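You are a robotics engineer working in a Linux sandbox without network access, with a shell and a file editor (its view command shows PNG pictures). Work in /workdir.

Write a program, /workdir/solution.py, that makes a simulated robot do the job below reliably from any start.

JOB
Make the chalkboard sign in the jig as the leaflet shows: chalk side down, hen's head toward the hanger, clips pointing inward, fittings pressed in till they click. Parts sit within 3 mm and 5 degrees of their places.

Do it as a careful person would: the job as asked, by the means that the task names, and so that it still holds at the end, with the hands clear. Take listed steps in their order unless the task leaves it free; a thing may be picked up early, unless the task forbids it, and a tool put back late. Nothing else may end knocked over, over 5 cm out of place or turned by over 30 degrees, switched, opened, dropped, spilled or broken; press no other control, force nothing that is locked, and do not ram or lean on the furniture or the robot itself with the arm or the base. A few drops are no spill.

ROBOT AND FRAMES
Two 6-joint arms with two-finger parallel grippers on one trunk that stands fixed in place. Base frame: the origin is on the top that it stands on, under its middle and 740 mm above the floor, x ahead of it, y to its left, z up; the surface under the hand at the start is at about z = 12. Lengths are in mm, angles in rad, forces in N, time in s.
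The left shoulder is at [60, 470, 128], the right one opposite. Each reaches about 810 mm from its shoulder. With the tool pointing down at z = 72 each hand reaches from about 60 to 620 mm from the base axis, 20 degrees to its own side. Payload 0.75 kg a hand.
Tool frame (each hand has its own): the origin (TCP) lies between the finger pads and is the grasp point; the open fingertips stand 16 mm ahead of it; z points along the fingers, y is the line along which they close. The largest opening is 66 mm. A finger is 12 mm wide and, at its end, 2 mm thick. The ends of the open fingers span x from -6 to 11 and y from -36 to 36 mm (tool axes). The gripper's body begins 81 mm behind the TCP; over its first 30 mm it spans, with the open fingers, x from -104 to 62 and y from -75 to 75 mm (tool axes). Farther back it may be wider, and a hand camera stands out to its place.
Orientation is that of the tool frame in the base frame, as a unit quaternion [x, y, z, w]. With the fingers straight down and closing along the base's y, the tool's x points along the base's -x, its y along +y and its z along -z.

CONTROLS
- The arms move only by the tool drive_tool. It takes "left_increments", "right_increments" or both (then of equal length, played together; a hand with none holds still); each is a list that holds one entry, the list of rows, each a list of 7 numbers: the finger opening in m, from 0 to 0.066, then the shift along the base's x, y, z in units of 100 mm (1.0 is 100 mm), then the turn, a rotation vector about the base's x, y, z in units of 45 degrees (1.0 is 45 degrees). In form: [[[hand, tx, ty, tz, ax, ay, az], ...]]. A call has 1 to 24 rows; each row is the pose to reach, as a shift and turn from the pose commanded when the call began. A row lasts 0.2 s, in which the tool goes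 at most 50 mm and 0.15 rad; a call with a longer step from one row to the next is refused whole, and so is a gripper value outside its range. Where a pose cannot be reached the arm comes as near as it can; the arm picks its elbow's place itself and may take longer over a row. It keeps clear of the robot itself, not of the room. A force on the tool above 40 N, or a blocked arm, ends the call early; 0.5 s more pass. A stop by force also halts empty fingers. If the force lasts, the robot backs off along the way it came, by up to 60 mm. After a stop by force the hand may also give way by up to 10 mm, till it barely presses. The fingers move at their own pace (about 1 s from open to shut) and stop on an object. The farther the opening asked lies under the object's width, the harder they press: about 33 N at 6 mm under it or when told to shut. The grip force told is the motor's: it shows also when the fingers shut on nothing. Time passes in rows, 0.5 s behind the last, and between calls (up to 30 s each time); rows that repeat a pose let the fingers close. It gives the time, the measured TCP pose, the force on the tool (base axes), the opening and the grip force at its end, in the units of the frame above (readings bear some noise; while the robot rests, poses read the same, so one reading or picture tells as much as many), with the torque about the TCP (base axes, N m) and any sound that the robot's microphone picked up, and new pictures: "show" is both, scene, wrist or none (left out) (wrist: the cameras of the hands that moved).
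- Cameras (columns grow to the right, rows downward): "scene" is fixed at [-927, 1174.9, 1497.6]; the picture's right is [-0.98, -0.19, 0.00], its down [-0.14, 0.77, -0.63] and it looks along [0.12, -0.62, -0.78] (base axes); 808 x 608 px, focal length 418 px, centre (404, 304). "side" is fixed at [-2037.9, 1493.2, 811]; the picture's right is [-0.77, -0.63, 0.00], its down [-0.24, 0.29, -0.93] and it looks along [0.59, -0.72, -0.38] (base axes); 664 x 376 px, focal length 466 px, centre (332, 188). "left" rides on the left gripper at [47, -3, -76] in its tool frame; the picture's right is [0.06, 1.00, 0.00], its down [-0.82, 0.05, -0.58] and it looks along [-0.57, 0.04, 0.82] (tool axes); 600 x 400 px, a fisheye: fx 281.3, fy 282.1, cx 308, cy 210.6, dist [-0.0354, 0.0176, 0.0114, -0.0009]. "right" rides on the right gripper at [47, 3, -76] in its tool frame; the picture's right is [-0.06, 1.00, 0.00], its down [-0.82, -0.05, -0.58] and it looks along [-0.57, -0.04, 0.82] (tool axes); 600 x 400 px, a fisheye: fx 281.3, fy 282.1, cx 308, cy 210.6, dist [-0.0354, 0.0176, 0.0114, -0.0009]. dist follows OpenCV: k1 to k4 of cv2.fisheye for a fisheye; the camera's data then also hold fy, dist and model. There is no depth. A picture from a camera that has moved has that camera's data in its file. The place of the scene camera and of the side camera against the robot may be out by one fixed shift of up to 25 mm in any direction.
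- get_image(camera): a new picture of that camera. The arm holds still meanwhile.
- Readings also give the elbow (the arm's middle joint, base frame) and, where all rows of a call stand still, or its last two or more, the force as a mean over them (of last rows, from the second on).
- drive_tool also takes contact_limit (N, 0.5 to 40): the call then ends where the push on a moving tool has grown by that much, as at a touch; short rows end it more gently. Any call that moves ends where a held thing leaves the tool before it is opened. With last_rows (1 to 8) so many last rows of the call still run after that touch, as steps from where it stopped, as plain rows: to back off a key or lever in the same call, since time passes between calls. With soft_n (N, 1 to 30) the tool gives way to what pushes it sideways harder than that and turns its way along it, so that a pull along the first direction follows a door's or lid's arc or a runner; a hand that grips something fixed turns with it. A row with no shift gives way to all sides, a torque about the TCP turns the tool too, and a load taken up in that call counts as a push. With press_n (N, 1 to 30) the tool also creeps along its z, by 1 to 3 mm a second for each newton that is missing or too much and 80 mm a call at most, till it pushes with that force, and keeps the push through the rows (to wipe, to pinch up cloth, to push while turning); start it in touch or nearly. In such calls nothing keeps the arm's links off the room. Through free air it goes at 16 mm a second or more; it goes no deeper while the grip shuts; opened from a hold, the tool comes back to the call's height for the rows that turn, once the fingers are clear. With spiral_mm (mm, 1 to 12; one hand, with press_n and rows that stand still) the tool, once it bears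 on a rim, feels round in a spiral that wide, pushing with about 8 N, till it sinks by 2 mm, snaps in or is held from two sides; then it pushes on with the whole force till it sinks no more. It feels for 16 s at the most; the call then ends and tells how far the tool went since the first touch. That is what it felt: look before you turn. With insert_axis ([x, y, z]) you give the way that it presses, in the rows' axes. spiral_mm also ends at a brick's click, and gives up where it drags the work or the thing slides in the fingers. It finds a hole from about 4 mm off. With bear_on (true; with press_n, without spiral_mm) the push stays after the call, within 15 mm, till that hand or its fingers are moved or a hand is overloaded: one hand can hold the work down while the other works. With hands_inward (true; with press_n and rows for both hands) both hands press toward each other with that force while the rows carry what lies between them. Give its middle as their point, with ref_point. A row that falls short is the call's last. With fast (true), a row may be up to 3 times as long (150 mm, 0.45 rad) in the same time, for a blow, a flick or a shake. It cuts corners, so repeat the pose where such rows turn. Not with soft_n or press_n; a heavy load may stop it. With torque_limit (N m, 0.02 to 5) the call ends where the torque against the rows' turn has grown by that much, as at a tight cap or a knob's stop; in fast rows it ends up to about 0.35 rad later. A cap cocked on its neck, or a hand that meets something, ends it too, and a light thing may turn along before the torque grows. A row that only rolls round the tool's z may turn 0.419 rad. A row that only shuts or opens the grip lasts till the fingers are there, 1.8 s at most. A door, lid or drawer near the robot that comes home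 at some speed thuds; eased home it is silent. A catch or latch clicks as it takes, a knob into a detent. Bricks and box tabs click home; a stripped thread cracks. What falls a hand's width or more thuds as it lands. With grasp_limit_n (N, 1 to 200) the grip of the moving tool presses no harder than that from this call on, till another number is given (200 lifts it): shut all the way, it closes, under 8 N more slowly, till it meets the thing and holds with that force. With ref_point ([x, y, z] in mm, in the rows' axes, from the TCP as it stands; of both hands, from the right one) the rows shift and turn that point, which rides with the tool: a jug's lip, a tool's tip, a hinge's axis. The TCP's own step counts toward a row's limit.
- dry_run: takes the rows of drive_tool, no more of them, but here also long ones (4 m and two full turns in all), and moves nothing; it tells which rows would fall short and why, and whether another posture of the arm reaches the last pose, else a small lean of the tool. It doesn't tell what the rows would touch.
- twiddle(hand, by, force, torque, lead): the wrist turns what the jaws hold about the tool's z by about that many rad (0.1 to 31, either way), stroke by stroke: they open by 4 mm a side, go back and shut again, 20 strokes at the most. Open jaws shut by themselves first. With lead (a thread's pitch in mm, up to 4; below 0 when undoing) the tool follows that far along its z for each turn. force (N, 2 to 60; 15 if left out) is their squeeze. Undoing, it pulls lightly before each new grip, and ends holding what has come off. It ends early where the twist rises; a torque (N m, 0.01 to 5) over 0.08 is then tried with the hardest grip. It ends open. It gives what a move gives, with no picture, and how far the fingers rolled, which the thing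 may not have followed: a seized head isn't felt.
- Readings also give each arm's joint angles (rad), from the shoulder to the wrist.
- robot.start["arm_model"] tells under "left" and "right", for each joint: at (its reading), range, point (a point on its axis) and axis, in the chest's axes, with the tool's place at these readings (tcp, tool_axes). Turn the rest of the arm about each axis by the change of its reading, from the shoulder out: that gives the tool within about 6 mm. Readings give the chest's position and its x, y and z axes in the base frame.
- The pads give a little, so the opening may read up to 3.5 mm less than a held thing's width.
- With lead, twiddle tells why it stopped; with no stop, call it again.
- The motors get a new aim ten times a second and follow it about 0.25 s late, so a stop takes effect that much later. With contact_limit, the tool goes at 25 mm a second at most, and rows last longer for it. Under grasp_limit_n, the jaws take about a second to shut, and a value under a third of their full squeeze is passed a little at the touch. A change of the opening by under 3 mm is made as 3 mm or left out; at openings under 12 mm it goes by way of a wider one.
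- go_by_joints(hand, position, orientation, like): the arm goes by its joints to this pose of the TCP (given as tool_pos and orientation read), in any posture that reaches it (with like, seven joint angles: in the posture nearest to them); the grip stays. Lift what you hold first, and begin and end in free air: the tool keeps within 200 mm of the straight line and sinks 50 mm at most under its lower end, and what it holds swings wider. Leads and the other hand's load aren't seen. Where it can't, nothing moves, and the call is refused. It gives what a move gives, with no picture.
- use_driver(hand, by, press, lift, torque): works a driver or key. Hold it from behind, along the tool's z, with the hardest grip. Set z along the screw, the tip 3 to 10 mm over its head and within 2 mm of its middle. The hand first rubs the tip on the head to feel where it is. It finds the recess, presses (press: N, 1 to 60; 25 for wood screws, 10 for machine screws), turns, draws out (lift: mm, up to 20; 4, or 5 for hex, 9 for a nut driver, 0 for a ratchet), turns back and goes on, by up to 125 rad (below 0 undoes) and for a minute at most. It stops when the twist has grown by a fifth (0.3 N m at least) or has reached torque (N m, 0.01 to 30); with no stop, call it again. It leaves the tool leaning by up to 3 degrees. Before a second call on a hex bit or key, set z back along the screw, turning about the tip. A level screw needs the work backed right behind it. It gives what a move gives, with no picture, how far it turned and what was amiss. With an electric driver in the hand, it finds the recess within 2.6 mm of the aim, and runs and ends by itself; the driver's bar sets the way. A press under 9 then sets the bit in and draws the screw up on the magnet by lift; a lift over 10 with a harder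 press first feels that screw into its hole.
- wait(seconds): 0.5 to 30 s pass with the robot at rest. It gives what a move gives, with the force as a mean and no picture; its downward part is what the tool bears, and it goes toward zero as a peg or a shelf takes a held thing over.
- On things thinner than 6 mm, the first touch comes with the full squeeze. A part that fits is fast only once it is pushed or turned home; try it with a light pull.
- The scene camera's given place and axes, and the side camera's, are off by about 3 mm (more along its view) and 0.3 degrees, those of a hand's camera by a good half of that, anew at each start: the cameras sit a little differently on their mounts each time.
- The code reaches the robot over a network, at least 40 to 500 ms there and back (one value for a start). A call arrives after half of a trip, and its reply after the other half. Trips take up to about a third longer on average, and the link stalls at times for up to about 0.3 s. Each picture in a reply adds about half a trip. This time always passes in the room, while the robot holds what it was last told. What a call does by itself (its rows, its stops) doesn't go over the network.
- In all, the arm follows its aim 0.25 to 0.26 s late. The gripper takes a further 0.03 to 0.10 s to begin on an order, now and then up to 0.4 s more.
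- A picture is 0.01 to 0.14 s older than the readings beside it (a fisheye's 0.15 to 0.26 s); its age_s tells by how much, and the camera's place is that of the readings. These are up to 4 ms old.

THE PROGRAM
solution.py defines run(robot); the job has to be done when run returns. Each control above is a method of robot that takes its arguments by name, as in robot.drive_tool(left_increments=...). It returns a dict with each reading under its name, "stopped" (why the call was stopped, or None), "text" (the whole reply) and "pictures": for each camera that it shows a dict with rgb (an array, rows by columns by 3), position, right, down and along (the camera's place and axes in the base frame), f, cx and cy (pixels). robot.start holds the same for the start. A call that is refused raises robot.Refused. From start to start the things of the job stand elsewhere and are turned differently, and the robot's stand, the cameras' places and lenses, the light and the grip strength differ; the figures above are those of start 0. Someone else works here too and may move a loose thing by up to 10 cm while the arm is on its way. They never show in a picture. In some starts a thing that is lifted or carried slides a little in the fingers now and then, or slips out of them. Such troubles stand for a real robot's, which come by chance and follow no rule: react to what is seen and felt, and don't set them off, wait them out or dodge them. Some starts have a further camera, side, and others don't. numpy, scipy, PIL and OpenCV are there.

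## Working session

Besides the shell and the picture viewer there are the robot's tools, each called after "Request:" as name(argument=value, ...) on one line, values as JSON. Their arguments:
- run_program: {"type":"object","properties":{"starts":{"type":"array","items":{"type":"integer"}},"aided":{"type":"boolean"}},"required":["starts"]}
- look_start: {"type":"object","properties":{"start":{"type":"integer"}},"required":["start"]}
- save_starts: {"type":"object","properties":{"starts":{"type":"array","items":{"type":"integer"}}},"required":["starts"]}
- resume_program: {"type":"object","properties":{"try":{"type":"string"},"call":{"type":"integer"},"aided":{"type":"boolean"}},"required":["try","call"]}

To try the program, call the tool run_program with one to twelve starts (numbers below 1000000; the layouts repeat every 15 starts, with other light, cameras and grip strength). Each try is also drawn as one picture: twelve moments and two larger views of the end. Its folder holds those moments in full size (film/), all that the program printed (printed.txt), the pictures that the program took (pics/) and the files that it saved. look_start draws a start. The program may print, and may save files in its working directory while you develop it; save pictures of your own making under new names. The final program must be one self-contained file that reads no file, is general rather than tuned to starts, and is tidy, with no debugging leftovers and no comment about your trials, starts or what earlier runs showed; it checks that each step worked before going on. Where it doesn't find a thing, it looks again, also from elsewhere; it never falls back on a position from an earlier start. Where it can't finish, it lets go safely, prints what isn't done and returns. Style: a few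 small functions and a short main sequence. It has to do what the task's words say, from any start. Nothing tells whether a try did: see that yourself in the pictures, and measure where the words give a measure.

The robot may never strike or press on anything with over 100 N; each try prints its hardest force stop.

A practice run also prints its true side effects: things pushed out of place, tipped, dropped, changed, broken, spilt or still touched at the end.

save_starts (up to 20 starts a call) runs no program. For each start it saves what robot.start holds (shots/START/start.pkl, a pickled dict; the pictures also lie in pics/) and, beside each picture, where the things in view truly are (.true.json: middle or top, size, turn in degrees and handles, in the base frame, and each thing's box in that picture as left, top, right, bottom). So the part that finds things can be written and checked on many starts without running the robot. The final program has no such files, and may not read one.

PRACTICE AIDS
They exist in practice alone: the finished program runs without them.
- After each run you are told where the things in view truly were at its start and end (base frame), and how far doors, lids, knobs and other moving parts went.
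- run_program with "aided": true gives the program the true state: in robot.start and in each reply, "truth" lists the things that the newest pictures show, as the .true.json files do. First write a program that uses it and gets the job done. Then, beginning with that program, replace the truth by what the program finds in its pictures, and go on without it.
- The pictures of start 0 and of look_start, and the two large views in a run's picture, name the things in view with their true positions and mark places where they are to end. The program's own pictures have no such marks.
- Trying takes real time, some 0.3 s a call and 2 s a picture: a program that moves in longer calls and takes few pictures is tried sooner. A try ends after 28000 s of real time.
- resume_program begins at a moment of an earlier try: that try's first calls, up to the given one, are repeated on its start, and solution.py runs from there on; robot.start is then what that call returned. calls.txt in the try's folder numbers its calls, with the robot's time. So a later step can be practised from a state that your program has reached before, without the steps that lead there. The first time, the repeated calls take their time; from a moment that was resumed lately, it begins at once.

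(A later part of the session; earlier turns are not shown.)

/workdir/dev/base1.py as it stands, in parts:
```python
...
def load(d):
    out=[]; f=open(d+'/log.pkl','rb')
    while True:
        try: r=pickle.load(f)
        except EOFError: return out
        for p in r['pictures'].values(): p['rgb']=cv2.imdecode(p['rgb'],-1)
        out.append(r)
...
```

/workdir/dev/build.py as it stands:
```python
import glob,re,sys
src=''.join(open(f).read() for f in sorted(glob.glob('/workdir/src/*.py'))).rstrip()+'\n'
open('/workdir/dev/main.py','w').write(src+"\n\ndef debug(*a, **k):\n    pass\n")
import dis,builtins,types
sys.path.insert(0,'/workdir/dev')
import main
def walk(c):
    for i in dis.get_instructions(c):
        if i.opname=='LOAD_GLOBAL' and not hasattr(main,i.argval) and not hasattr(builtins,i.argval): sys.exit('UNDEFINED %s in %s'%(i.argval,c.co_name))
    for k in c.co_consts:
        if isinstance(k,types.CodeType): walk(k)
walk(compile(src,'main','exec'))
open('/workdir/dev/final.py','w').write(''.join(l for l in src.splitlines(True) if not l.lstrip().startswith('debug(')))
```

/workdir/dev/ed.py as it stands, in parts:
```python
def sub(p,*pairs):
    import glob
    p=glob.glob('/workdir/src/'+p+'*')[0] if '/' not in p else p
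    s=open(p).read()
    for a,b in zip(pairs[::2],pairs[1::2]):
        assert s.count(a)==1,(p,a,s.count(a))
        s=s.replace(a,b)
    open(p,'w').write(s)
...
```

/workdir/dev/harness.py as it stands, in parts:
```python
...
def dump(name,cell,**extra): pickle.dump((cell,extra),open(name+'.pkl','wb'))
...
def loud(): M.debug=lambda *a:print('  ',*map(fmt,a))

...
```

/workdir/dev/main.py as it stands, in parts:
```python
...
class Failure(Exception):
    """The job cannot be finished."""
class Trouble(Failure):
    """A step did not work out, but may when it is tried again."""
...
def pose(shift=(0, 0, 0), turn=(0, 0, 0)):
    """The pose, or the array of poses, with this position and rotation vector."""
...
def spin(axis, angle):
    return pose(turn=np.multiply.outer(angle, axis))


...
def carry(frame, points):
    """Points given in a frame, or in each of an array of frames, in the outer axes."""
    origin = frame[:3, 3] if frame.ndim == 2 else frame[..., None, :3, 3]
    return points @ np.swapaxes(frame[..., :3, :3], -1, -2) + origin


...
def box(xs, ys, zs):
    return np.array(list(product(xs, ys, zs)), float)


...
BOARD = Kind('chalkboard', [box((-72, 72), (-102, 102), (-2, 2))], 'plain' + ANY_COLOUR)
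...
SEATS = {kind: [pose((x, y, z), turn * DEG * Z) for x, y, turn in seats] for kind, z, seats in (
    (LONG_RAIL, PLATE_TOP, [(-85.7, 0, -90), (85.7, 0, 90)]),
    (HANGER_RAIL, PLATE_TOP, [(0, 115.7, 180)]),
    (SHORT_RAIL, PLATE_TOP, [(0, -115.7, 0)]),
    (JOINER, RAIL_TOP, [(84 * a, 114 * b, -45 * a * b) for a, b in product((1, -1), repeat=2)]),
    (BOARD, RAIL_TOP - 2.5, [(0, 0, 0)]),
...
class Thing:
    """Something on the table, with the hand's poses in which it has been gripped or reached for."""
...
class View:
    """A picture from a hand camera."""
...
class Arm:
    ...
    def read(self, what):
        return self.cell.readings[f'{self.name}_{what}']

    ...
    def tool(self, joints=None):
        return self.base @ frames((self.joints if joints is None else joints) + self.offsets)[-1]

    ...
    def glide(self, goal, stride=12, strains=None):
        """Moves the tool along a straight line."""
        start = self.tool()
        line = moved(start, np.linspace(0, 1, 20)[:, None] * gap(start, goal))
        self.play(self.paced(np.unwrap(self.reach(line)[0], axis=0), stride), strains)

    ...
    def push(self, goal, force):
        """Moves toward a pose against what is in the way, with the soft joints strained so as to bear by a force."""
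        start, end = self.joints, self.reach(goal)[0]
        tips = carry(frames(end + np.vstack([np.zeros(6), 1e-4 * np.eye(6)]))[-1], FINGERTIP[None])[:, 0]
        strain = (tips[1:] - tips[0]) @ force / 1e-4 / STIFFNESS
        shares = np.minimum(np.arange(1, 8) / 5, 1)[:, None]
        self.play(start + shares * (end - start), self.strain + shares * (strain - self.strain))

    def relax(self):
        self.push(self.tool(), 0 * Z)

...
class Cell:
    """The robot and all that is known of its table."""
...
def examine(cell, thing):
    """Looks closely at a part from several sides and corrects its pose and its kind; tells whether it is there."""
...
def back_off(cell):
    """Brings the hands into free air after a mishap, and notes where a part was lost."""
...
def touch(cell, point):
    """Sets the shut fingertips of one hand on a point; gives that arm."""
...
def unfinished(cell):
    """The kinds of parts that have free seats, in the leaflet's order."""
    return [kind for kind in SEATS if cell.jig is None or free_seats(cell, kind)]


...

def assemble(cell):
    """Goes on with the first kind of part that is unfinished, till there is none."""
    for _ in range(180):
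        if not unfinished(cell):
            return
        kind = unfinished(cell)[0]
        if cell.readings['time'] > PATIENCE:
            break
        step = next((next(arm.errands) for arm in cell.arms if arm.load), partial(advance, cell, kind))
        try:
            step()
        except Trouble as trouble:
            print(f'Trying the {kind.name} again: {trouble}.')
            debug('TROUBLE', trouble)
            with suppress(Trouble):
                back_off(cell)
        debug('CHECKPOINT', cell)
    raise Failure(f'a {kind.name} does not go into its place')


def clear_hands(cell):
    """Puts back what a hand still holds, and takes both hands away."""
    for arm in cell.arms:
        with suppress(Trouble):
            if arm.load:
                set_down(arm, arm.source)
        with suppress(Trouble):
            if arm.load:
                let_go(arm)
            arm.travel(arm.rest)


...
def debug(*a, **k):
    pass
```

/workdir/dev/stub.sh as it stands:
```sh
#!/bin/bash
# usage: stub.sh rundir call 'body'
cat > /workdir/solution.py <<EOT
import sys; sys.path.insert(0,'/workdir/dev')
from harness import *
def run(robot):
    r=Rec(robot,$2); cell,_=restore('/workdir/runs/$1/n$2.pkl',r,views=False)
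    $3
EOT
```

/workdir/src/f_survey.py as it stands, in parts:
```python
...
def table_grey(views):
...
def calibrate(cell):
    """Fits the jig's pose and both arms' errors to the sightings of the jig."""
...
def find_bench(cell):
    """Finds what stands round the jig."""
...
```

View /workdir/v/a.png

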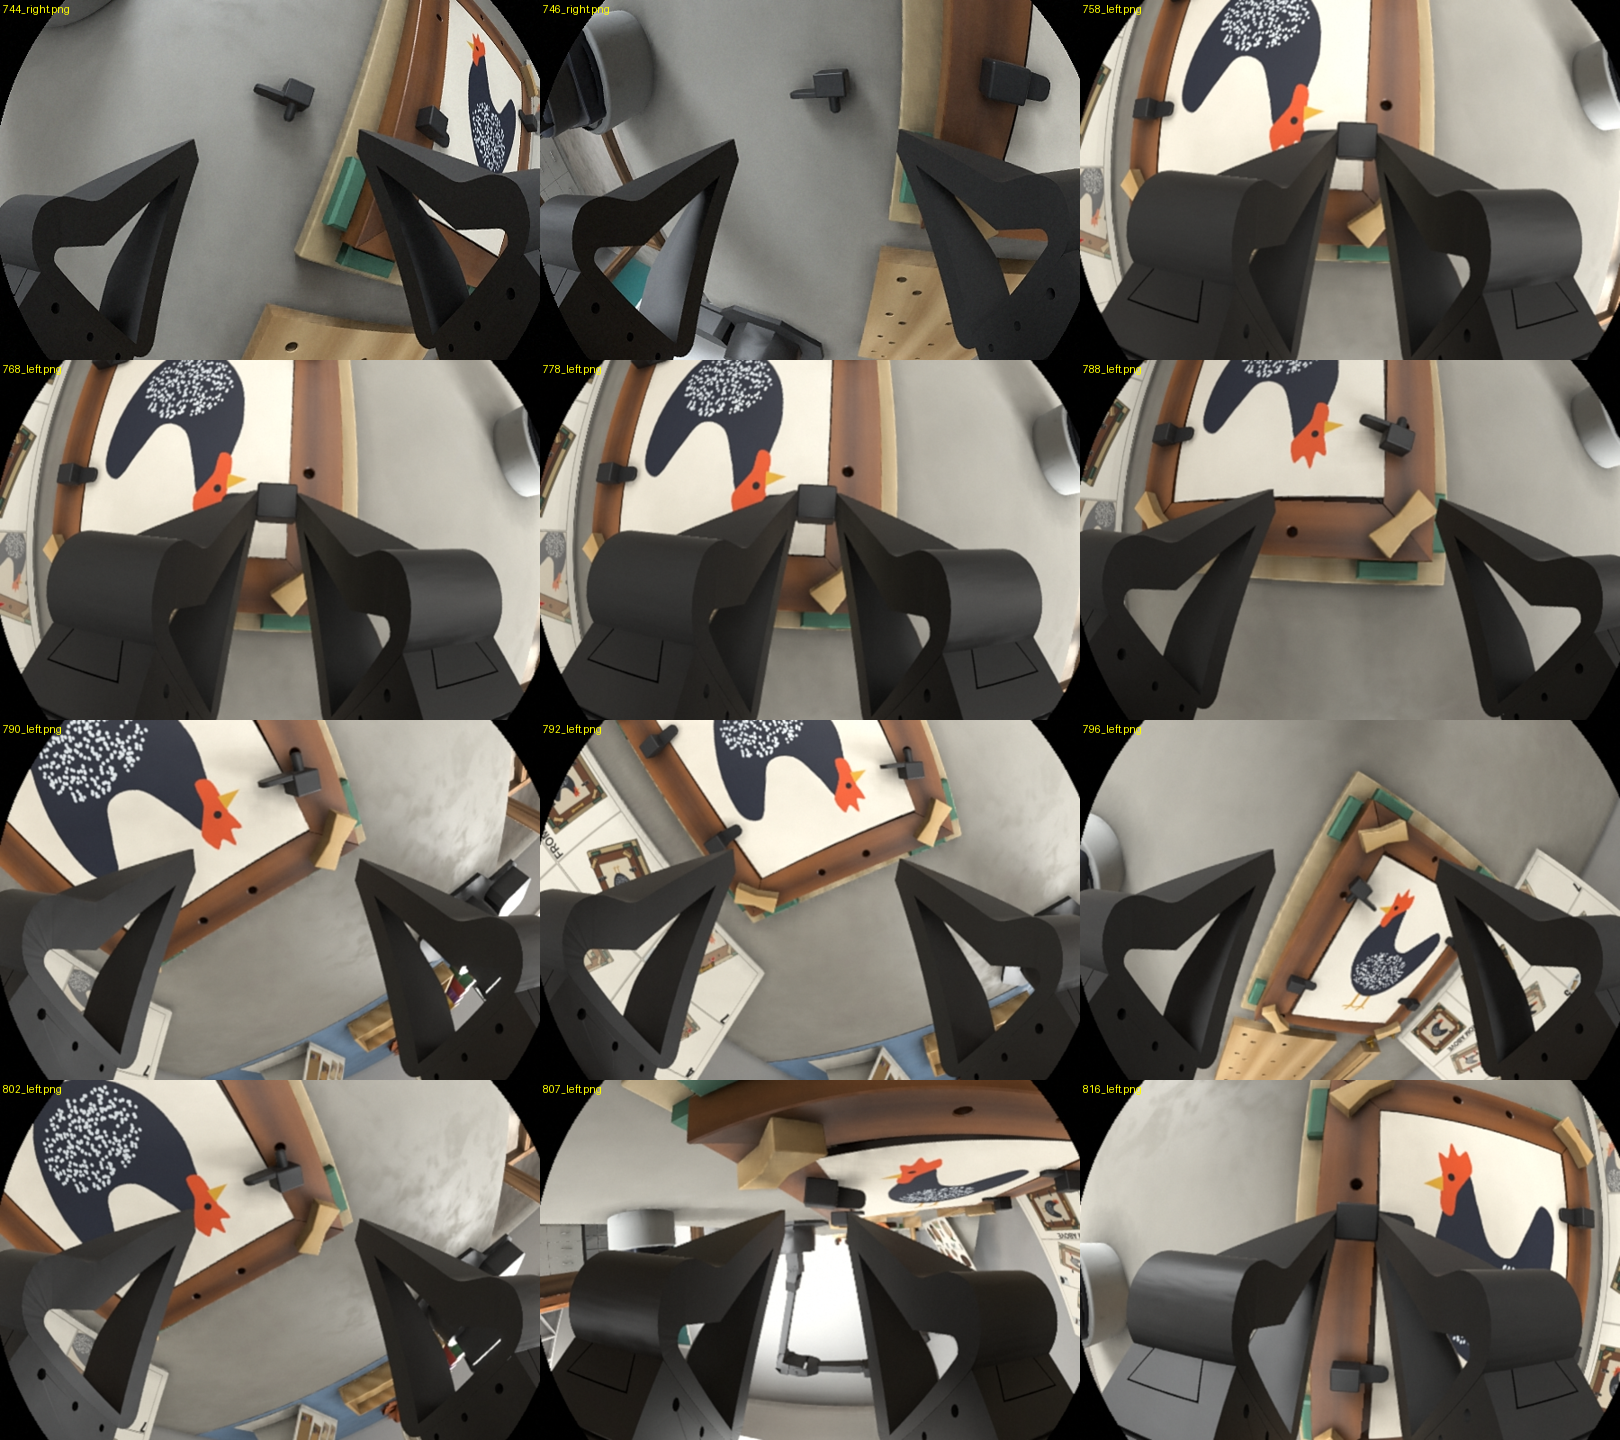

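View /workdir/v/b.png

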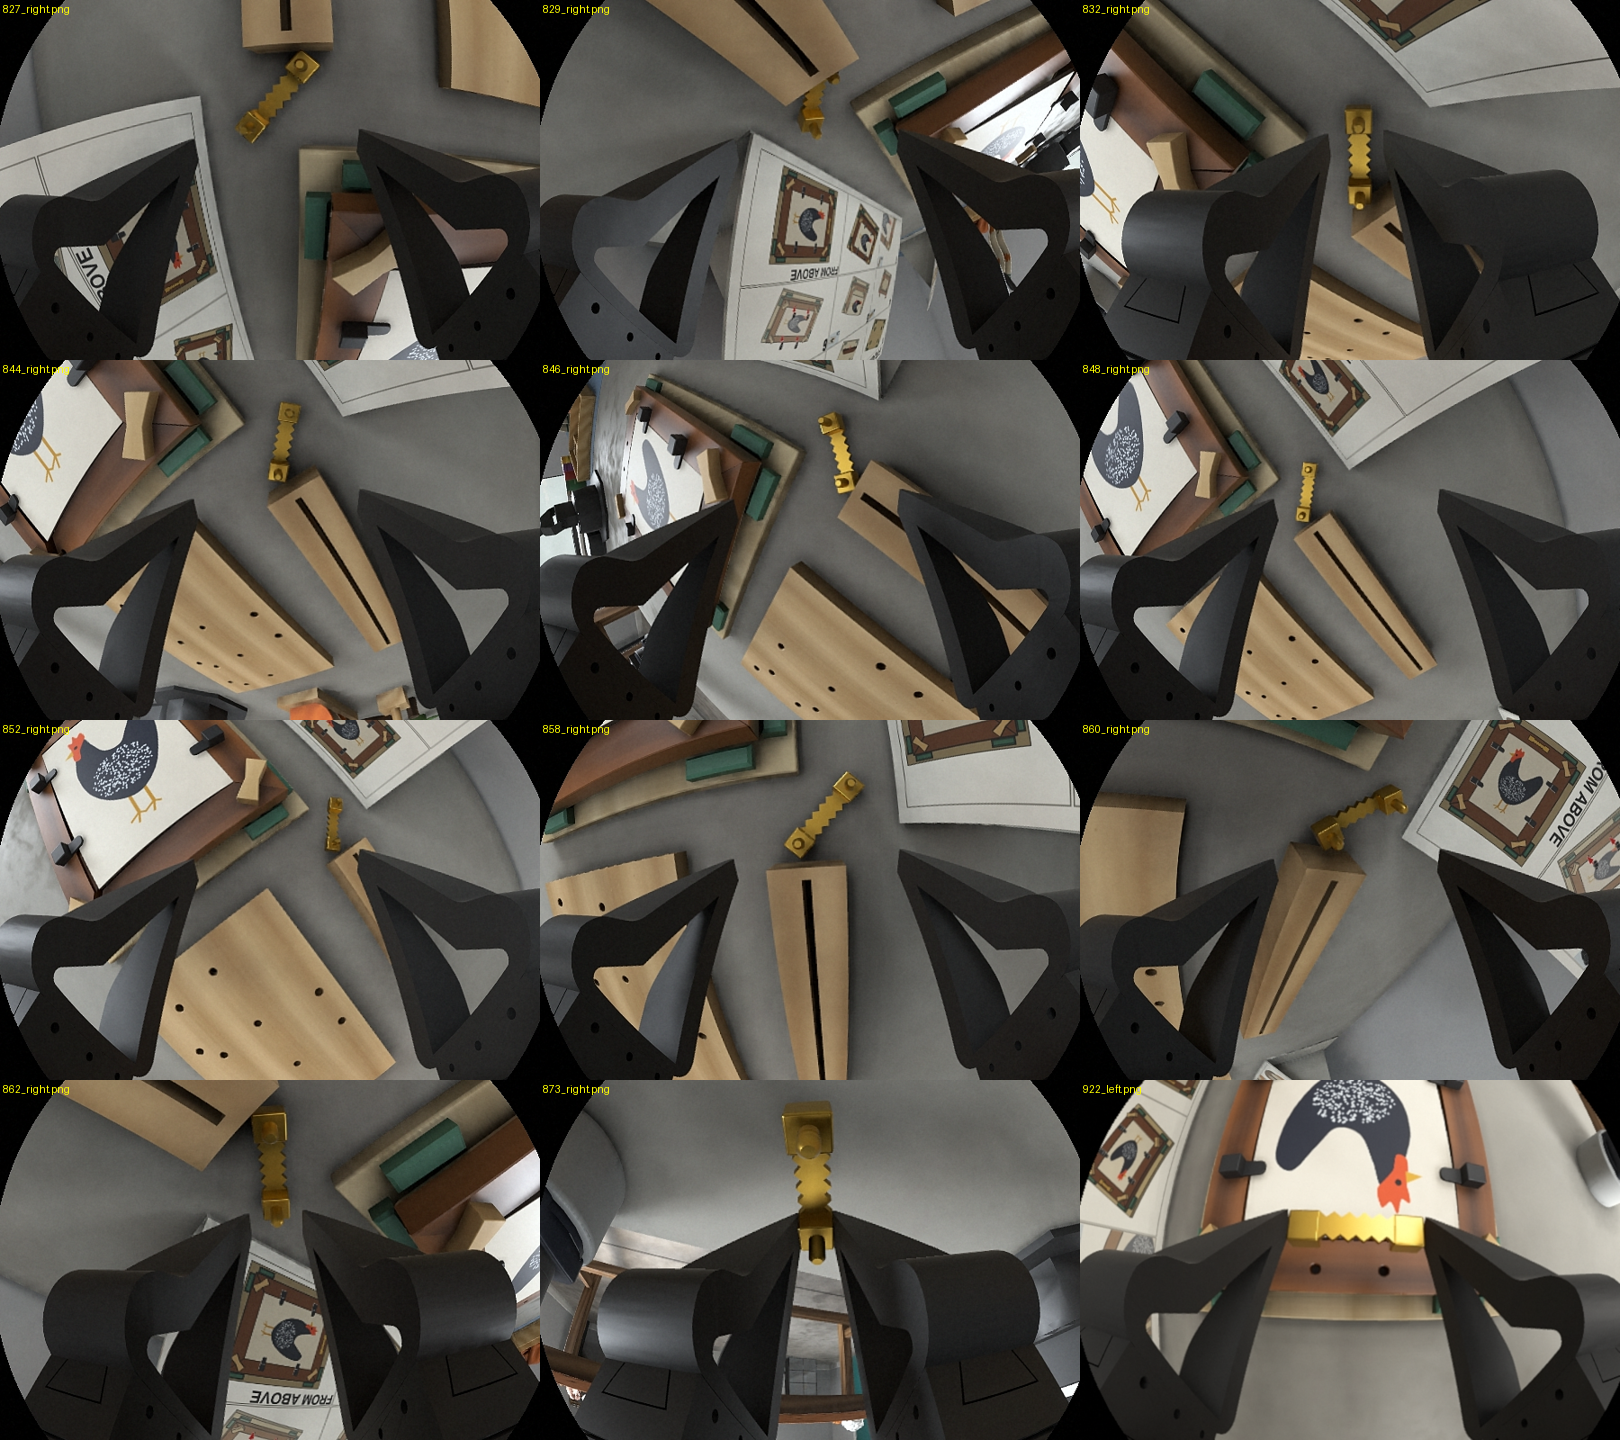

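```bash
cd /workdir && rm -f v/a.png && python3 dev/mont.py runs/046_start62/pics/{883,885,889,897,906,908}_right.png runs/046_start62/pics/{912,922}_left.png -c 3 -s 1 -r 0; for n in 883_right 889_right 897_right 906_right 908_right 912_left 922_left; do echo $n $(cut -c1-150 runs/046_start62/pics/$n.json); done; cat src/h_grips.py src/d_camera.py
```

```text
883_right {"position": [77.2, -113.6, 150.5], "right": [0.8402, -0.5424, 0.0002], "down": [-0.4414, -0.6835, 0.5814], "along": [-0.3151, -0.4885, -0.8136], "f":
889_right {"position": [80.2, -182.6, 126.3], "right": [0.8827, 0.4678, -0.0446], "down": [0.4632, -0.8822, -0.0847], "along": [-0.079, 0.0542, -0.9954], "f": 2
897_right {"position": [-16.1, -185.3, 60.5], "right": [-0.4725, 0.8813, 0.0071], "down": [0.0785, 0.0341, 0.9963], "along": [0.8778, 0.4714, -0.0853], "f": 281
906_right {"position": [40.4, -153.5, 145.2], "right": [0.8889, 0.4371, 0.1375], "down": [0.3677, -0.8594, 0.3551], "along": [0.2734, -0.2651, -0.9246], "f": 28
908_right {"position": [135.7, -107.0, 119.3], "right": [0.8234, -0.0574, -0.5646], "down": [0.2947, -0.8069, 0.5118], "along": [-0.485, -0.5878, -0.6475], "f":
912_left {"position": [169.3, -67.2, 55.0], "right": [0.5899, -0.8016, -0.097], "down": [-0.0504, -0.1564, 0.9864], "along": [-0.806, -0.5769, -0.1327], "f": 2
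922_left {"position": [364.5, 179.0, 193.3], "right": [-0.9912, -0.0874, 0.0988], "down": [-0.1036, 0.9795, -0.1725], "along": [-0.0817, -0.1813, -0.98], "f":
# ---------------------------------------------------------------- ways to hold a part

def rail_pinches(height, ahead):
    for along, tilt, side in product(range(-50, 51, 25), range(-40, 41, 5), (1, -1)):
        yield (along, 0, height), side * Y, ahead, tilt, (0, 7), 37.8, abs(along) / 150


def fitting_pinches(middle, axis, width, cost):
    for tilt, side, aside, depth in product(range(0, 360, 5), (1, -1), (-2, 0, 2), (0.5, 2, 3.5, 5)):
        looseness = abs(aside) / 10 + (5 - depth) ** 2 / 12
        yield middle, side * axis, np.roll(axis, 1), tilt, (aside, depth), width, cost + looseness


def board_pinches():
    for along, tilt, end, side in product(range(-40, 41, 20), range(-50, 51, 10), (1, -1), (1, -1)):
        yield (along, -102 * end, 0), side * Z, end * Y, tilt, (0, 20), 4, abs(along) / 150 + abs(tilt) / 100


PINCHES = {**{kind: [rail_pinches(13, -Z), rail_pinches(11, Z)] for kind in RAILS}, BOARD: [board_pinches()],
           JOINER: [fitting_pinches(5.5 * Z, X, 38, 0), fitting_pinches(5.5 * Z, Y, 13, 0.3),
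                    fitting_pinches(5.5 * Z, Z, 11, 1)],
           CLIP: [fitting_pinches(6.5 * Z, X, 14, 0), fitting_pinches(8.5 * Z, Y, 16, 0),
                  fitting_pinches(1.5 * Z, Z, 23, 1), fitting_pinches((0, 18, 1.5), Z, 3, 1)],
           HANGER: [fitting_pinches(5.5 * Z, X, 54, 0), fitting_pinches(9.7 * Z, Z, 3, 1),
                    *(fitting_pinches((x, 0, 5.5), Y, 12, 1) for x in (21, -21))]}


@cache
def grips(kind):
    """The tool's poses on a part, the part's width at each, and what speaks against each."""
    out = []
    for middle, axis, ahead, tilt, (aside, depth), width, cost in chain(*PINCHES[kind]):
        tool = pose(middle)
        tool[:3, :3] = np.c_[np.cross(axis, ahead), axis, ahead]
        tool = tool @ spin(Y, tilt * DEG) @ pose((aside, 0, depth) - FINGERTIP)
        fingers = finger_points(width + 5, np.arange(17, -8, -3)).reshape(-1, 3)
        if not kind.shape.holds(carry(tool, np.vstack([fingers + X, fingers - X]))).any():
            out.append((tool, width, cost))
    return [np.array(column) for column in zip(*out)]


def askew(tools, skew):
    return tools @ pose(FINGERTIP - 4 * norm(skew) * Z, skew) @ pose(-FINGERTIP)


def slack(skew):
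    """By how much the fingers stand wider than a part before they shut on it."""
    return 9 + 16 * norm(skew)


def awkwardness(arm, kind, place, skew, relief):
    """For each grip, how hard it is to take or to leave a part at a place; infinite where it can't be done."""
    tools, widths, _ = grips(kind)
    tools = askew(place @ tools, skew)
    lean = np.arccos(np.clip(-tools[:, 2, 2], -1, 1)) * (kind is not BOARD)
    cost = np.where(lean < 1.1, 0.5 * lean ** 2 + 1.5 * ramp(lean, 0.8, 1.1), np.inf)
    for width, poses in product(np.unique(widths), (tools, tools @ pose(-30 * Z), pose(25 * Z) @ tools)):
        chosen = np.flatnonzero(np.isfinite(cost) & (widths == width))
        joints, good = arm.reach(poses[chosen])
        cost[chosen[~good]] = np.inf
        room = arm.room(joints[good], relief, min(66, width + slack(skew)))
        cost[chosen[good]] += np.array([np.inf, 0.5, 0.1, 0])[room] + 0.25 * ramp(joints[good, 2], 1, 0.66)
    return cost


RESTS = dict.fromkeys((JOINER, HANGER), [(0 * X, 0.2), (90 * X, 0), (-90 * X, 0), (180 * X, 0)])
RESTS[CLIP] = [(90 * Y, 0), (-90 * Y, 0), (90 * X, 0.2), (180 * X, 0.2)]
BOARD_ENTRY = pose(102 * Y, -17 * DEG * X) @ pose(-102 * Y)
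SKEWS = box((0, 0.25, -0.25, 0.45, -0.45), [0], (0, 0.25, -0.25, 0.5, -0.5))


def finger_ramp(arm, tool, entry, relief):
    """The pose in which the finger under the board is a steep ramp down to its seat, and what speaks against it."""
    seat = entry @ inv(BOARD_ENTRY)
    tip = min(carry(tool, FINGERTIP + box([0], (-20, 20), [0])), key=lambda point: point[2])
    end = carry(seat, np.array([carry(inv(seat), tip)[0], -92, 7]))
    easings = box((0, 5, 10), (-12, 0, 12), range(-24, 25, 8)) * DEG
    tools = pose(end, (easings - 33 * DEG * X) @ seat[:3, :3].T) @ pose(-tip) @ tool
    joints, good = arm.reach(tools)
    change = norm(joints - arm.reach(tool)[0], axis=1)
    blocked = (arm.room(joints, relief, 40) == 0) | (abs(joints[:, 5]) > HIGHEST[5]) | (change > 3.4)
    costs = 0.3 * change + 2 * norm(easings * (2, 1, 1), axis=1) + 0.4 * ~good + 2 * blocked
    return tools[costs.argmin()], costs.min()


def open_table(relief):
    """How much bare table there is round each spot."""
    return cv2.distanceTransform(np.uint8((relief.over(TABLE[:, :, None], 0) == 0) & ON_TABLE), cv2.DIST_L2, 5) * CELL


def resting_places(cell, thing, relief):
    """Poses on the bare table in which a part can be left to be gripped anew, and what speaks against each."""
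    free = open_table(relief)
    radii = np.array([norm(TABLE - arm.shoulder[:3, 3] * (1, 1, 0), axis=2) for arm in cell.arms])
    roomy = np.minimum(free, 75) - 0.5 * np.maximum(0, 150 - norm(TABLE, axis=2))
    out = []
    for merit in roomy - 0.5 * radii.max(0), *(roomy - 0.2 * abs(radii - 330) - 0.05 * abs(TABLE[..., 1])):
        spot = TABLE.reshape(-1, 3)[np.where((free > 40) & (TABLE[..., 0] < cell.jig[0, 3]), merit, -np.inf).argmax()]
        for (tilt, cost), turn in product(RESTS.get(thing.kind, [(0 * X, 0)]), range(0, 360, 30)):
            place = pose(spot, turn * DEG * Z) @ pose(turn=tilt * DEG)
            points = carry(place, thing.kind.shape.points)
            lift = -points[:, 2].min() * Z
            if relief.over(points + lift + 8 * Z, 2) > 0:
                out.append((pose(lift) @ place, cost))
    return out


def hindrance(cell, kind, goal, relief, wanted):
    """For each arm and each wanted grip, what speaks against fitting a part that is held so."""
    tools, costs = grips(kind)[0], np.zeros(wanted.shape)
    if kind in PINS:
        costs += 6 * ramp(tools[:, 2, :3] @ unit(cell.arms[0].camera[:3, 3] - FINGERTIP), 0.75, 0.3)
    if kind is BOARD:
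        for side, grip in np.argwhere(wanted):
            costs[side, grip] = finger_ramp(cell.arms[side], goal @ tools[grip], goal, relief)[1]
    return costs


def plan(cell, thing, goals):
    """The first move on the easiest way that brings a part to one of its goals.

    Gives the arm, the grip, how the hand is turned askew of that grip in a tight spot, and the target;
    or None if there is no way. The costs are tabled by skew or target, arm and grip."""
    kind, relief, targets = thing.kind, cell.relief(thing), list(goals)
    tools, effort = grips(kind)[0], grips(kind)[2] + 1.5
    stale = sum(np.exp(-norm(gap(thing.place @ tools, tool) / np.repeat([10, 0.3], 3), axis=1) ** 2)
                for tool in thing.tried)

    def costs(place, skew=SKEWS[0]):
        return np.array([awkwardness(arm, kind, place, skew, relief) for arm in cell.arms])

    starts, onward = costs(thing.place)[None] + effort + stale, np.array([costs(goal) for goal in goals])
    onward += hindrance(cell, kind, goals[0], relief, np.isfinite(starts[0] + onward[0]))
    if (starts + onward).min() > 4.5 and kind is not BOARD and (rests := resting_places(cell, thing, relief)):
        places, risks = zip(*rests)
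        targets += places
        there, last = np.array([costs(place) for place in places]), onward
        for _ in range(3):
            rest = risks + (there + effort + onward.min(0)).min((1, 2))
            onward = np.vstack([last, there + rest[:, None, None]])
        if kind in PINS:
            starts = np.array([costs(thing.place, skew) + effort + stale + 5 * norm(skew) for skew in SKEWS])
    totals = np.vstack([starts[0] + onward[:len(goals)], starts.min(0) + onward[len(goals):]])
    if np.isinf(totals.min()):
        return None
    target, side, grip = np.unravel_index(totals.argmin(), totals.shape)
    skew = starts[:, side, grip].argmin() * (target >= len(goals))
    debug('plan', thing.kind.name, totals.min(), starts.min(), target, len(goals), side, grips(thing.kind)[1][grip], grips(thing.kind)[2][grip], 'lean', [np.degrees(np.arccos(-(p @ tools[grip])[2, 2])) for p in (thing.place, targets[target])], SKEWS[skew], targets[target])
    return cell.arms[side], grip, SKEWS[skew], targets[target]


def plan_handover(cell, rail, seats):
    """The easiest way to turn a rail over by passing it upright from hand to hand, or None if there is none.

    Gives the first arm and its grip, the rail's pose where the hands meet, the second grip, and the target."""
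    relief, (tools, _, effort) = cell.relief(rail), grips(rail.kind)
    targets = seats + [place for place, _ in resting_places(cell, rail, relief)]
    crowding = np.where(abs(tools[:, None, 0, 3] - tools[:, 0, 3]) > 90, effort[:, None] + effort, np.inf)
    meetings = [pose((x, 0, 210), turn * DEG * Z) @ spin(Y, end * DEG)
                for x, turn, end in product((200, 300), range(0, 360, 15), (90, -90))]
    best, least = None, np.inf

    def costs(arm, place):
        return awkwardness(arm, rail.kind, place, SKEWS[0], relief)

    for giver, taker in cell.arms, cell.arms[::-1]:
        first, last = costs(giver, rail.place), np.array([costs(taker, target) for target in targets])
        for meeting in meetings:
            camera_up = np.where((meeting @ tools)[:, 2, 0] > 0.85, 0, np.inf)
            totals = crowding + np.add.outer(first + costs(giver, meeting) + camera_up,
                                             last.min(0) + costs(taker, meeting) + camera_up)
            if totals.min() < least:
                grip, regrip = np.unravel_index(totals.argmin(), totals.shape)
                best, least = (giver, grip, meeting, regrip, targets[last[:, regrip].argmin()]), totals.min()
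    debug('handover', least, best)
    return best


# ---------------------------------------------------------------- pictures

FAR = 5000


class Lens:
    """A fisheye lens."""

    def __init__(self, picture):
        self.focal, self.centre = np.array([picture['f'], picture['fy']]), np.array([picture['cx'], picture['cy']])
        self.angles = np.linspace(0, 2, 400)
        self.radii = self.angles * np.polyval([*picture['dist'][::-1], 1], self.angles ** 2)
        self.all_rays = np.float32(self.rays(np.dstack(np.indices(picture['rgb'].shape[:2])[::-1])))

    def project(self, points):
        x, y, z = np.moveaxis(points, -1, 0)
        across = np.sqrt(x * x + y * y) + 1e-9
        scale = np.interp(np.arctan2(across, z), self.angles, self.radii) / across
        return np.stack([x * scale * self.focal[0] + self.centre[0], y * scale * self.focal[1] + self.centre[1]], -1)

    def rays(self, pixels):
        flat = (pixels - self.centre) / self.focal
        angle = np.interp(norm(flat, axis=-1, keepdims=True), self.radii, self.angles)
        return np.concatenate([unit(flat) * np.sin(angle), np.cos(angle)], -1)


def sample(image, pixels):
    """An image's values at a two-dimensional array of pixels."""
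    return cv2.remap(image, pixels.astype(np.float32), None, cv2.INTER_LINEAR).astype(np.float32)


def ramp(value, zero, one):
    return np.clip((value - zero) / (one - zero), 0, 1)


def grown(mask, pixels):
    return cv2.dilate(mask.astype(np.uint8), cv2.getStructuringElement(cv2.MORPH_ELLIPSE, (2 * pixels + 1,) * 2)) > 0


def material(name, rgb, grey):
    """How well each pixel suits a material, from 0 to 1; grey is the bare table's colour."""
    red, green, blue = (np.log(rgb + np.float32(5)) - np.log(grey + 5, dtype=np.float32)).transpose(2, 0, 1)
    redness, yellowness = red - green, green - blue
    warm, brass = ramp(redness + yellowness, 0.1, 0.3), ramp(yellowness, 0.36, 0.52)
    reddish = ramp(redness - yellowness, -0.04, 0.04)
    if name == 'dark':
        around = cv2.resize(cv2.medianBlur(rgb[::4, ::4].copy(), 25), rgb.shape[1::-1])
        ratios = (rgb + np.float32(5)) / (around + np.float32(5))
        on_rail = material('red', around, grey) > 0.5
        return ramp(np.where(on_rail, ratios[..., 0], ratios[..., 2]), 0.85, 0.6) * (1 - warm)
    if name == 'paper':
        return cv2.morphologyEx(ramp(blue, 0.1, 0.3) * (1 - warm), cv2.MORPH_CLOSE, np.ones((9, 9)))
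    if name == 'finger':
        return ramp(rgb.max(2).astype(np.float32), 110, 70)
    return {'green': ramp(redness, -0.1, -0.25), 'black': ramp(np.maximum(red, blue), -0.2, -0.55), 'warm': warm,
            'plain': ramp(redness, 0.25, 0.12), 'scarlet': ramp(redness, 0.55, 0.75), 'brass': brass * (1 - reddish),
            'wood': warm * (1 - reddish) * (1 - brass), 'red': ramp(redness, 0.05, 0.13) * reddish}[name]


class View:
    """A picture from a hand camera."""

    def __init__(self, arm, picture):
        self.arm, self.lens, self.opening, self.joints = arm, arm.lens, arm.width, arm.joints
        self.camera = arm.tool() @ arm.camera
        self.rgb = cv2.GaussianBlur(picture['rgb'], (0, 0), 0.7)
        fingers = self.cover(finger_solids(self.opening), arm.tool())
        self.free = ~grown(fingers, 4) & (self.lens.all_rays[..., 2] > 0.52)
        self.colours, self.traces, self.depth = {}, {}, np.full(self.free.shape, FAR, np.uint16)

    def project(self, points):
        return self.lens.project(carry(inv(self.camera), points))

    def onto(self, pixels, height):
        """Where these pixels lie on a level plane."""
        rays = self.lens.rays(pixels) @ self.camera[:3, :3].T
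        return self.camera[:3, 3] + rays * (height - self.camera[2, 3]) / np.minimum(rays[..., 2:], -1e-3)

    def cover(self, clouds, place):
        """The pixels covered by convex clouds of points."""
        mask = np.zeros(self.rgb.shape[:2], np.uint8)
        for cloud in clouds:
            pixels = np.rint(16 * self.project(carry(place, cloud))).astype(np.int32)
            cv2.fillConvexPoly(mask, cv2.convexHull(pixels), 1, shift=4)
        return mask > 0

    def colour(self, name):
        if name not in self.colours:
            self.colours = {name: np.uint8(255 * material(name, self.rgb, self.arm.grey))}
        return self.colours[name]

    def blobs(self, name, least):
        _, _, stats, middles = cv2.connectedComponentsWithStats(np.uint8((self.colour(name) > 128) & self.free))
        return middles[1:][stats[1:, cv2.CC_STAT_AREA] >= least]

    def trace(self, thing):
        """The numbers of the pixels that a thing covers, and how far off it is at each."""
        key = thing.kind, thing.place.tobytes()
        if key not in self.traces:
            local, shape = inv(thing.place) @ self.camera, thing.kind.shape
            spots = np.flatnonzero(self.cover(shape.clouds, thing.place) & self.free)
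            reach = shape.hit(local[:3, 3], self.lens.all_rays.reshape(-1, 3)[spots] @ local[:3, :3].T)
            self.traces[key] = np.int32(spots), np.uint16(np.minimum(reach, FAR))
        return self.traces[key]

    def expect(self, things, colour=None):
        """Notes how far off the known things are, and gives the pixels where they account for a colour."""
        self.depth[:] = FAR
        alike = np.zeros_like(self.free)
        for thing in things:
            spots, reach = self.trace(thing)
            nearer = reach < self.depth.ravel()[spots]
            alike.put(spots[nearer], colour in thing.kind.colours)
            self.depth.put(spots[nearer], reach[nearer])
        return grown(alike, 2)

    def unhidden(self, points, pixels, slack):
        return sample(self.depth, pixels) + slack > norm(points - self.camera[:3, 3], axis=-1)

    def signs(self, colour, things):
        """For each pixel: 1 where it shows a colour that no known thing accounts for, -1 where not, 0 if in doubt."""
        signs = (self.colour(colour) / np.float32(127.5) - 1) * self.free
        signs[self.expect(things, colour) & (signs > -0.8)] = 0
        return signs

    def votes(self, layers, colour, things):
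        """The signs at several layers of points."""
        signs, out = self.signs(colour, things), []
        for points in layers:
            pixels = self.project(points)
            out.append(sample(signs, pixels) * self.unhidden(points, pixels, 6))
        return np.array(out)


def match_edges(kind, place, view, reach, usable):
    """For the edge points of a thing: the point, the edge found near it in the picture, its normal, its weight."""
    points, across, outline = kind.shape.edges((inv(place) @ view.camera)[:3, 3])
    pixels = view.project(carry(place, points))
    normals = unit(view.project(carry(place, points + 0.2 * across)) - pixels)
    steps = np.arange(-reach - 2, reach + 2.01, 0.5)
    lines = pixels[:, None] + normals[:, None] * steps[:, None]
    rgb, colour = sample(view.rgb, lines), sample(view.colour(kind.colour), lines) / 255
    shown = sample(usable.view(np.uint8), lines)[:, 4:-4] > 0
    contrast = norm(rgb[:, 4:-2] - rgb[:, 2:-4], axis=2)
    before, peak, after = contrast[:, :-2], contrast[:, 1:-1], contrast[:, 2:]
    suits = colour[:, :-8] * np.where(outline[:, None], 1 - 0.6 * colour[:, 8:], 0.5 * colour[:, 8:])
    merit = peak / (peak + 12) * (peak > 5) * (peak >= before) * (peak >= after) * suits * shown
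    best = np.arange(len(points)), (merit * np.exp(-0.5 * (steps[4:-4] / reach) ** 2)).argmax(1)
    offset = steps[4:-4][best[1]] + 0.25 * (before - after)[best] / np.minimum((before + after - 2 * peak)[best], -1e-3)
    found = pixels + normals * np.clip(offset, -reach, reach)[:, None]
    keep = shown[:, len(steps) // 2 - 4] & np.ravel(view.unhidden(carry(place, points), pixels[None], 3))
    return points[keep], found[keep], normals[keep], merit[best][keep]


def fit(kind, guess, views, spread, reaches=(6, 4, 2.5, 1.5), usable=None):
    """Draws a guessed pose onto the edges in the views. Gives the pose, the share of edges met and its information."""
    place, prior = guess, np.diag(1 / np.square(spread))
    nudges = np.vstack([np.zeros(6), 1e-4 * np.eye(6)])
    for reach in reaches:
        matches = [match_edges(kind, place, view, reach, view.free if usable is None else usable) for view in views]
        merit = np.concatenate([match[3] for match in matches])
        for _ in range(4):
            near = moved(place, nudges)
            errors = np.hstack([((view.project(carry(near, points)) - found) * normals).sum(-1)
                                for view, (points, found, normals, _) in zip(views, matches)])
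            slopes = (errors[1:] - errors[0]) / 1e-4
            weighted = slopes * merit / (1 + (4 * errors[0] / reach) ** 2)
            information, gradient = weighted @ slopes.T, weighted @ errors[0] + prior @ gap(guess, place)
            place = moved(place, -np.linalg.solve(information + prior, gradient))
    return place, np.sum((merit > 0.08) * np.exp(-errors[0] ** 2)) / (len(merit) + 10), information


def best_fit(kind, guesses, *settings):
    return max((fit(kind, guess, *settings)[:2] for guess in guesses), key=lambda result: result[1])
```

View /workdir/v/a.png

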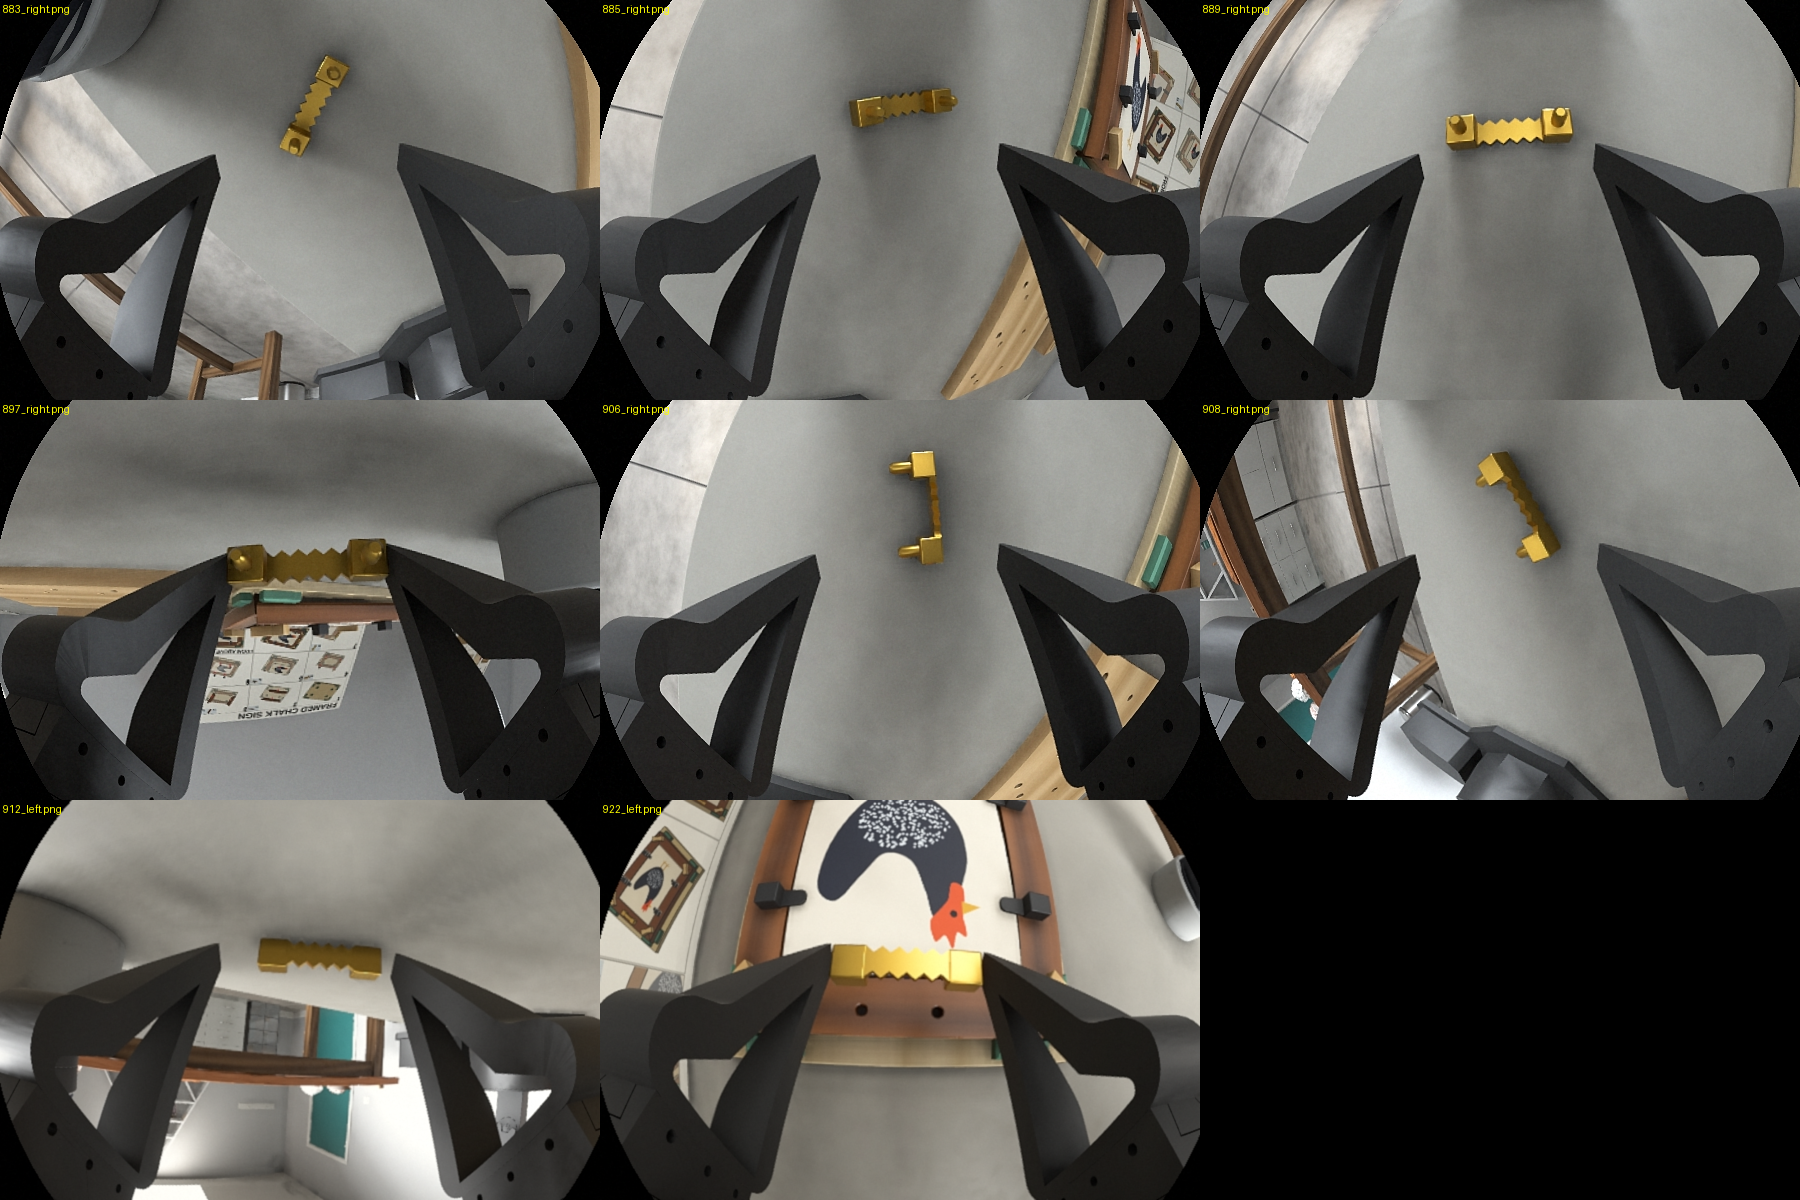

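Request:
save_starts(starts=[62,66,68])

```text
shots/62: start.pkl, pics/000_scene.true.json, pics/000_right.true.json, pics/000_left.true.json, pics/000_side.true.json
shots/66: start.pkl, pics/000_scene.true.json, pics/000_right.true.json, pics/000_left.true.json, pics/000_side.true.json
shots/68: start.pkl, pics/000_scene.true.json, pics/000_right.true.json, pics/000_left.true.json, pics/000_side.true.json
```

```bash
cd /workdir && cat dev/ed.py && cp -r src /tmp/src_A && cat > dev/recell.py <<'EOF'
"""Rebuilds a calibrated cell with a finished sign from a run's saved pictures."""
import sys; sys.path.insert(0,'/workdir/dev')
from harness import *
from PIL import Image
class Fake: pass
def picview(cell,f,opening=66):
    arm=cell.arms['right' in f]; j=json.load(open(f[:-3]+'json')); C=pose(j['position']); R=np.c_[j['right'],j['down'],j['along']]
    C[:3,:3]=Rotation.from_matrix(R).as_matrix(); T=C@inv(arm.mount)
    cell.readings={**cell.readings,arm.name+'_gripper_width':opening,arm.name+'_tool_pos':T[:3,3],arm.name+'_orientation':Rotation.from_matrix(T[:3,:3]).as_quat()}
    return M.View(arm,dict(rgb=np.array(Image.open(f).convert('RGB')),n=int(os.path.basename(f).split('_')[0])))
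if __name__=='__main__':
    loud(); s=int(sys.argv[1]); d=f'/workdir/runs/046_start{s}'
    r=Fake(); r.start=pickle.load(open(f'/workdir/shots/{s}/start.pkl','rb')); cell=Cell(r)
    fs=sorted((f for f in glob.glob(d+'/pics/*.png') if '/000_' not in f),key=lambda f:int(os.path.basename(f).split('_')[0]))[:32]
    cell.views=[picview(cell,f) for f in fs]
    for a in cell.arms: a.grey=table_grey([v for v in cell.views[:22] if v.arm is a])
    calibrate(cell); calibrate(cell); find_bench(cell)
    cell.things=[t for t in cell.things if t.kind is not BOARD]
    for k in SEATS:
        for seat in SEATS[k]:
            t=Thing(k,cell.jig@seat); t.fitted=True; cell.things.append(t)
    n=len(open(d+'/calls.txt').readlines()); dump(f'{d}/n{n}',cell); print('saved',n)
EOF
```

```text
def sub(p,*pairs):
    import glob
    p=glob.glob('/workdir/src/'+p+'*')[0] if '/' not in p else p
    s=open(p).read()
    for a,b in zip(pairs[::2],pairs[1::2]):
        assert s.count(a)==1,(p,a,s.count(a))
        s=s.replace(a,b)
    open(p,'w').write(s)
def cut(p,a,b,new):
    import glob
    p=glob.glob('/workdir/src/'+p+'*')[0]; s=open(p).read(); i=s.index(a); j=s.index(b,i) if b else len(s); open(p,'w').write(s[:i]+new+s[j:])
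```

```bash
cd /workdir && cat > /tmp/e1.py <<'EOF'
import sys; sys.path.insert(0,'/workdir/dev')
from ed import *
sub('j_', '''def clear_hands(cell):''', '''def seat_sign(cell):
    """Checks by the board that the sign still lies flat in the jig, and presses home a corner that has ridden up."""
    board = next(thing for thing in cell.things if thing.kind is BOARD)
    seats = cell.jig @ SEATS[BOARD][0] @ spin(Z, np.array([0, np.pi]))
    seat, corners = min(seats, key=partial(misfit, board)), box((-45, 45), (-80, 80), [2])
    for force in 8, 12, 16, 16, 20, 20:
        try:
            if not examine(cell, board):
                raise Trouble('the chalkboard cannot be made out')
            errors = carry(seat, corners) - carry(board.place, corners)
            debug('sign', *errors)
            if errors[:, 2].min() > -2:
                return
            highest = errors[:, 2].argmin()
            arm = touch(cell, carry(board.place, corners[highest]))
            arm.push(pose(errors[highest]) @ arm.tool(), -force * Z)
            debug('pushed', arm.tool(), arm.read('contact_force'))
            arm.relax()
            arm.glide(pose(30 * Z) @ arm.tool(), 6)
        except Trouble as trouble:
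            print(f'Checking the sign again: {trouble}.')
            with suppress(Trouble):
                back_off(cell)
    raise Failure('the sign is not seen to lie flat in the jig')


def clear_hands(cell):''',
'''        assemble(cell)
    except (Failure, ValueError) as failure:
        print(f"Not finished: {failure}. Still to be fitted: {', '.join(kind.name for kind in unfinished(cell))}.")
''','''        assemble(cell)
        seat_sign(cell)
    except (Failure, ValueError) as failure:
        missing = ', '.join(kind.name for kind in unfinished(cell)) or 'nothing'
        print(f'Not finished: {failure}. Still to be fitted: {missing}.')
''')
EOF
python3 /tmp/e1.py && python3 dev/build.py && (time python3 dev/recell.py 62) 2>&1 | cut -c1-200 | tail -22; grep -n "class Trouble" -A6 src/*.py
```

```text
   calibrate 19 0.71 [351.51  33.3    0.01] ([ 44.23  -2.   -74.09] [ 44.42   3.01 -74.41]) [-0.34  0.31 -0.56  1.22  0.16  0.48 -0.22 -0.24 -0.17  0.08  0.13 -0.66 -0.96  0.35  0.36 -0.39 -0.24 -0.43
   calibrate 19 0.72 [351.52  33.27   0.01] ([ 44.31  -2.31 -74.01] [ 44.59   2.81 -74.34]) [-0.34  0.3  -0.56  1.22  0.16  0.5  -0.21 -0.24 -0.15  0.1   0.13 -0.67 -0.93  0.22  0.38 -0.48 -0.27 -0.7 
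   large tray 1.34 [ 1.53 -1.64 -0.  ] <[ -40.  -314.7    0. ] [-0.  0. -0.]>
   large stand 0.96 [18.15 -0.72  0.  ] <[ 124.6 -314.8   -0. ] [ 0. -0.  0.]>
   large rack 0.86 [ -0.91 -28.23  -0.  ] <[ -60.4 -625.1    0. ] [-0.2  0.   0. ]>
   large post 0.95 [ 4.13 -6.82 -0.04] <[  76.3 -676.6    0. ] [-2.3 -0.   0. ]>
   large leaflet 0.83 [ 3.04 -3.4   0.04] <[175.7  26.2   0. ] [2. 0. 0.]>
saved 867

real	0m17.652s
user	0m19.523s
sys	0m0.391s
src/a_geometry.py:21:class Trouble(Failure):
src/a_geometry.py-22-    """A step did not work out, but may when it is tried again."""
src/a_geometry.py-23-
src/a_geometry.py-24-
src/a_geometry.py-25-# ---------------------------------------------------------------- geometry
src/a_geometry.py-26-
src/a_geometry.py-27-def pose(shift=(0, 0, 0), turn=(0, 0, 0)):
```

```bash
cd /workdir && dev/stub.sh 046_start62 867 'exec("try: seat_sign(cell)\nexcept Failure as f: print(f)"); clear_hands(cell)' && cat solution.py && python3 -c "import solution"
```

```text
import sys; sys.path.insert(0,'/workdir/dev')
from harness import *
def run(robot):
    r=Rec(robot,867); cell,_=restore('/workdir/runs/046_start62/n867.pkl',r,views=False)
    exec("try: seat_sign(cell)\nexcept Failure as f: print(f)"); clear_hands(cell)
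```

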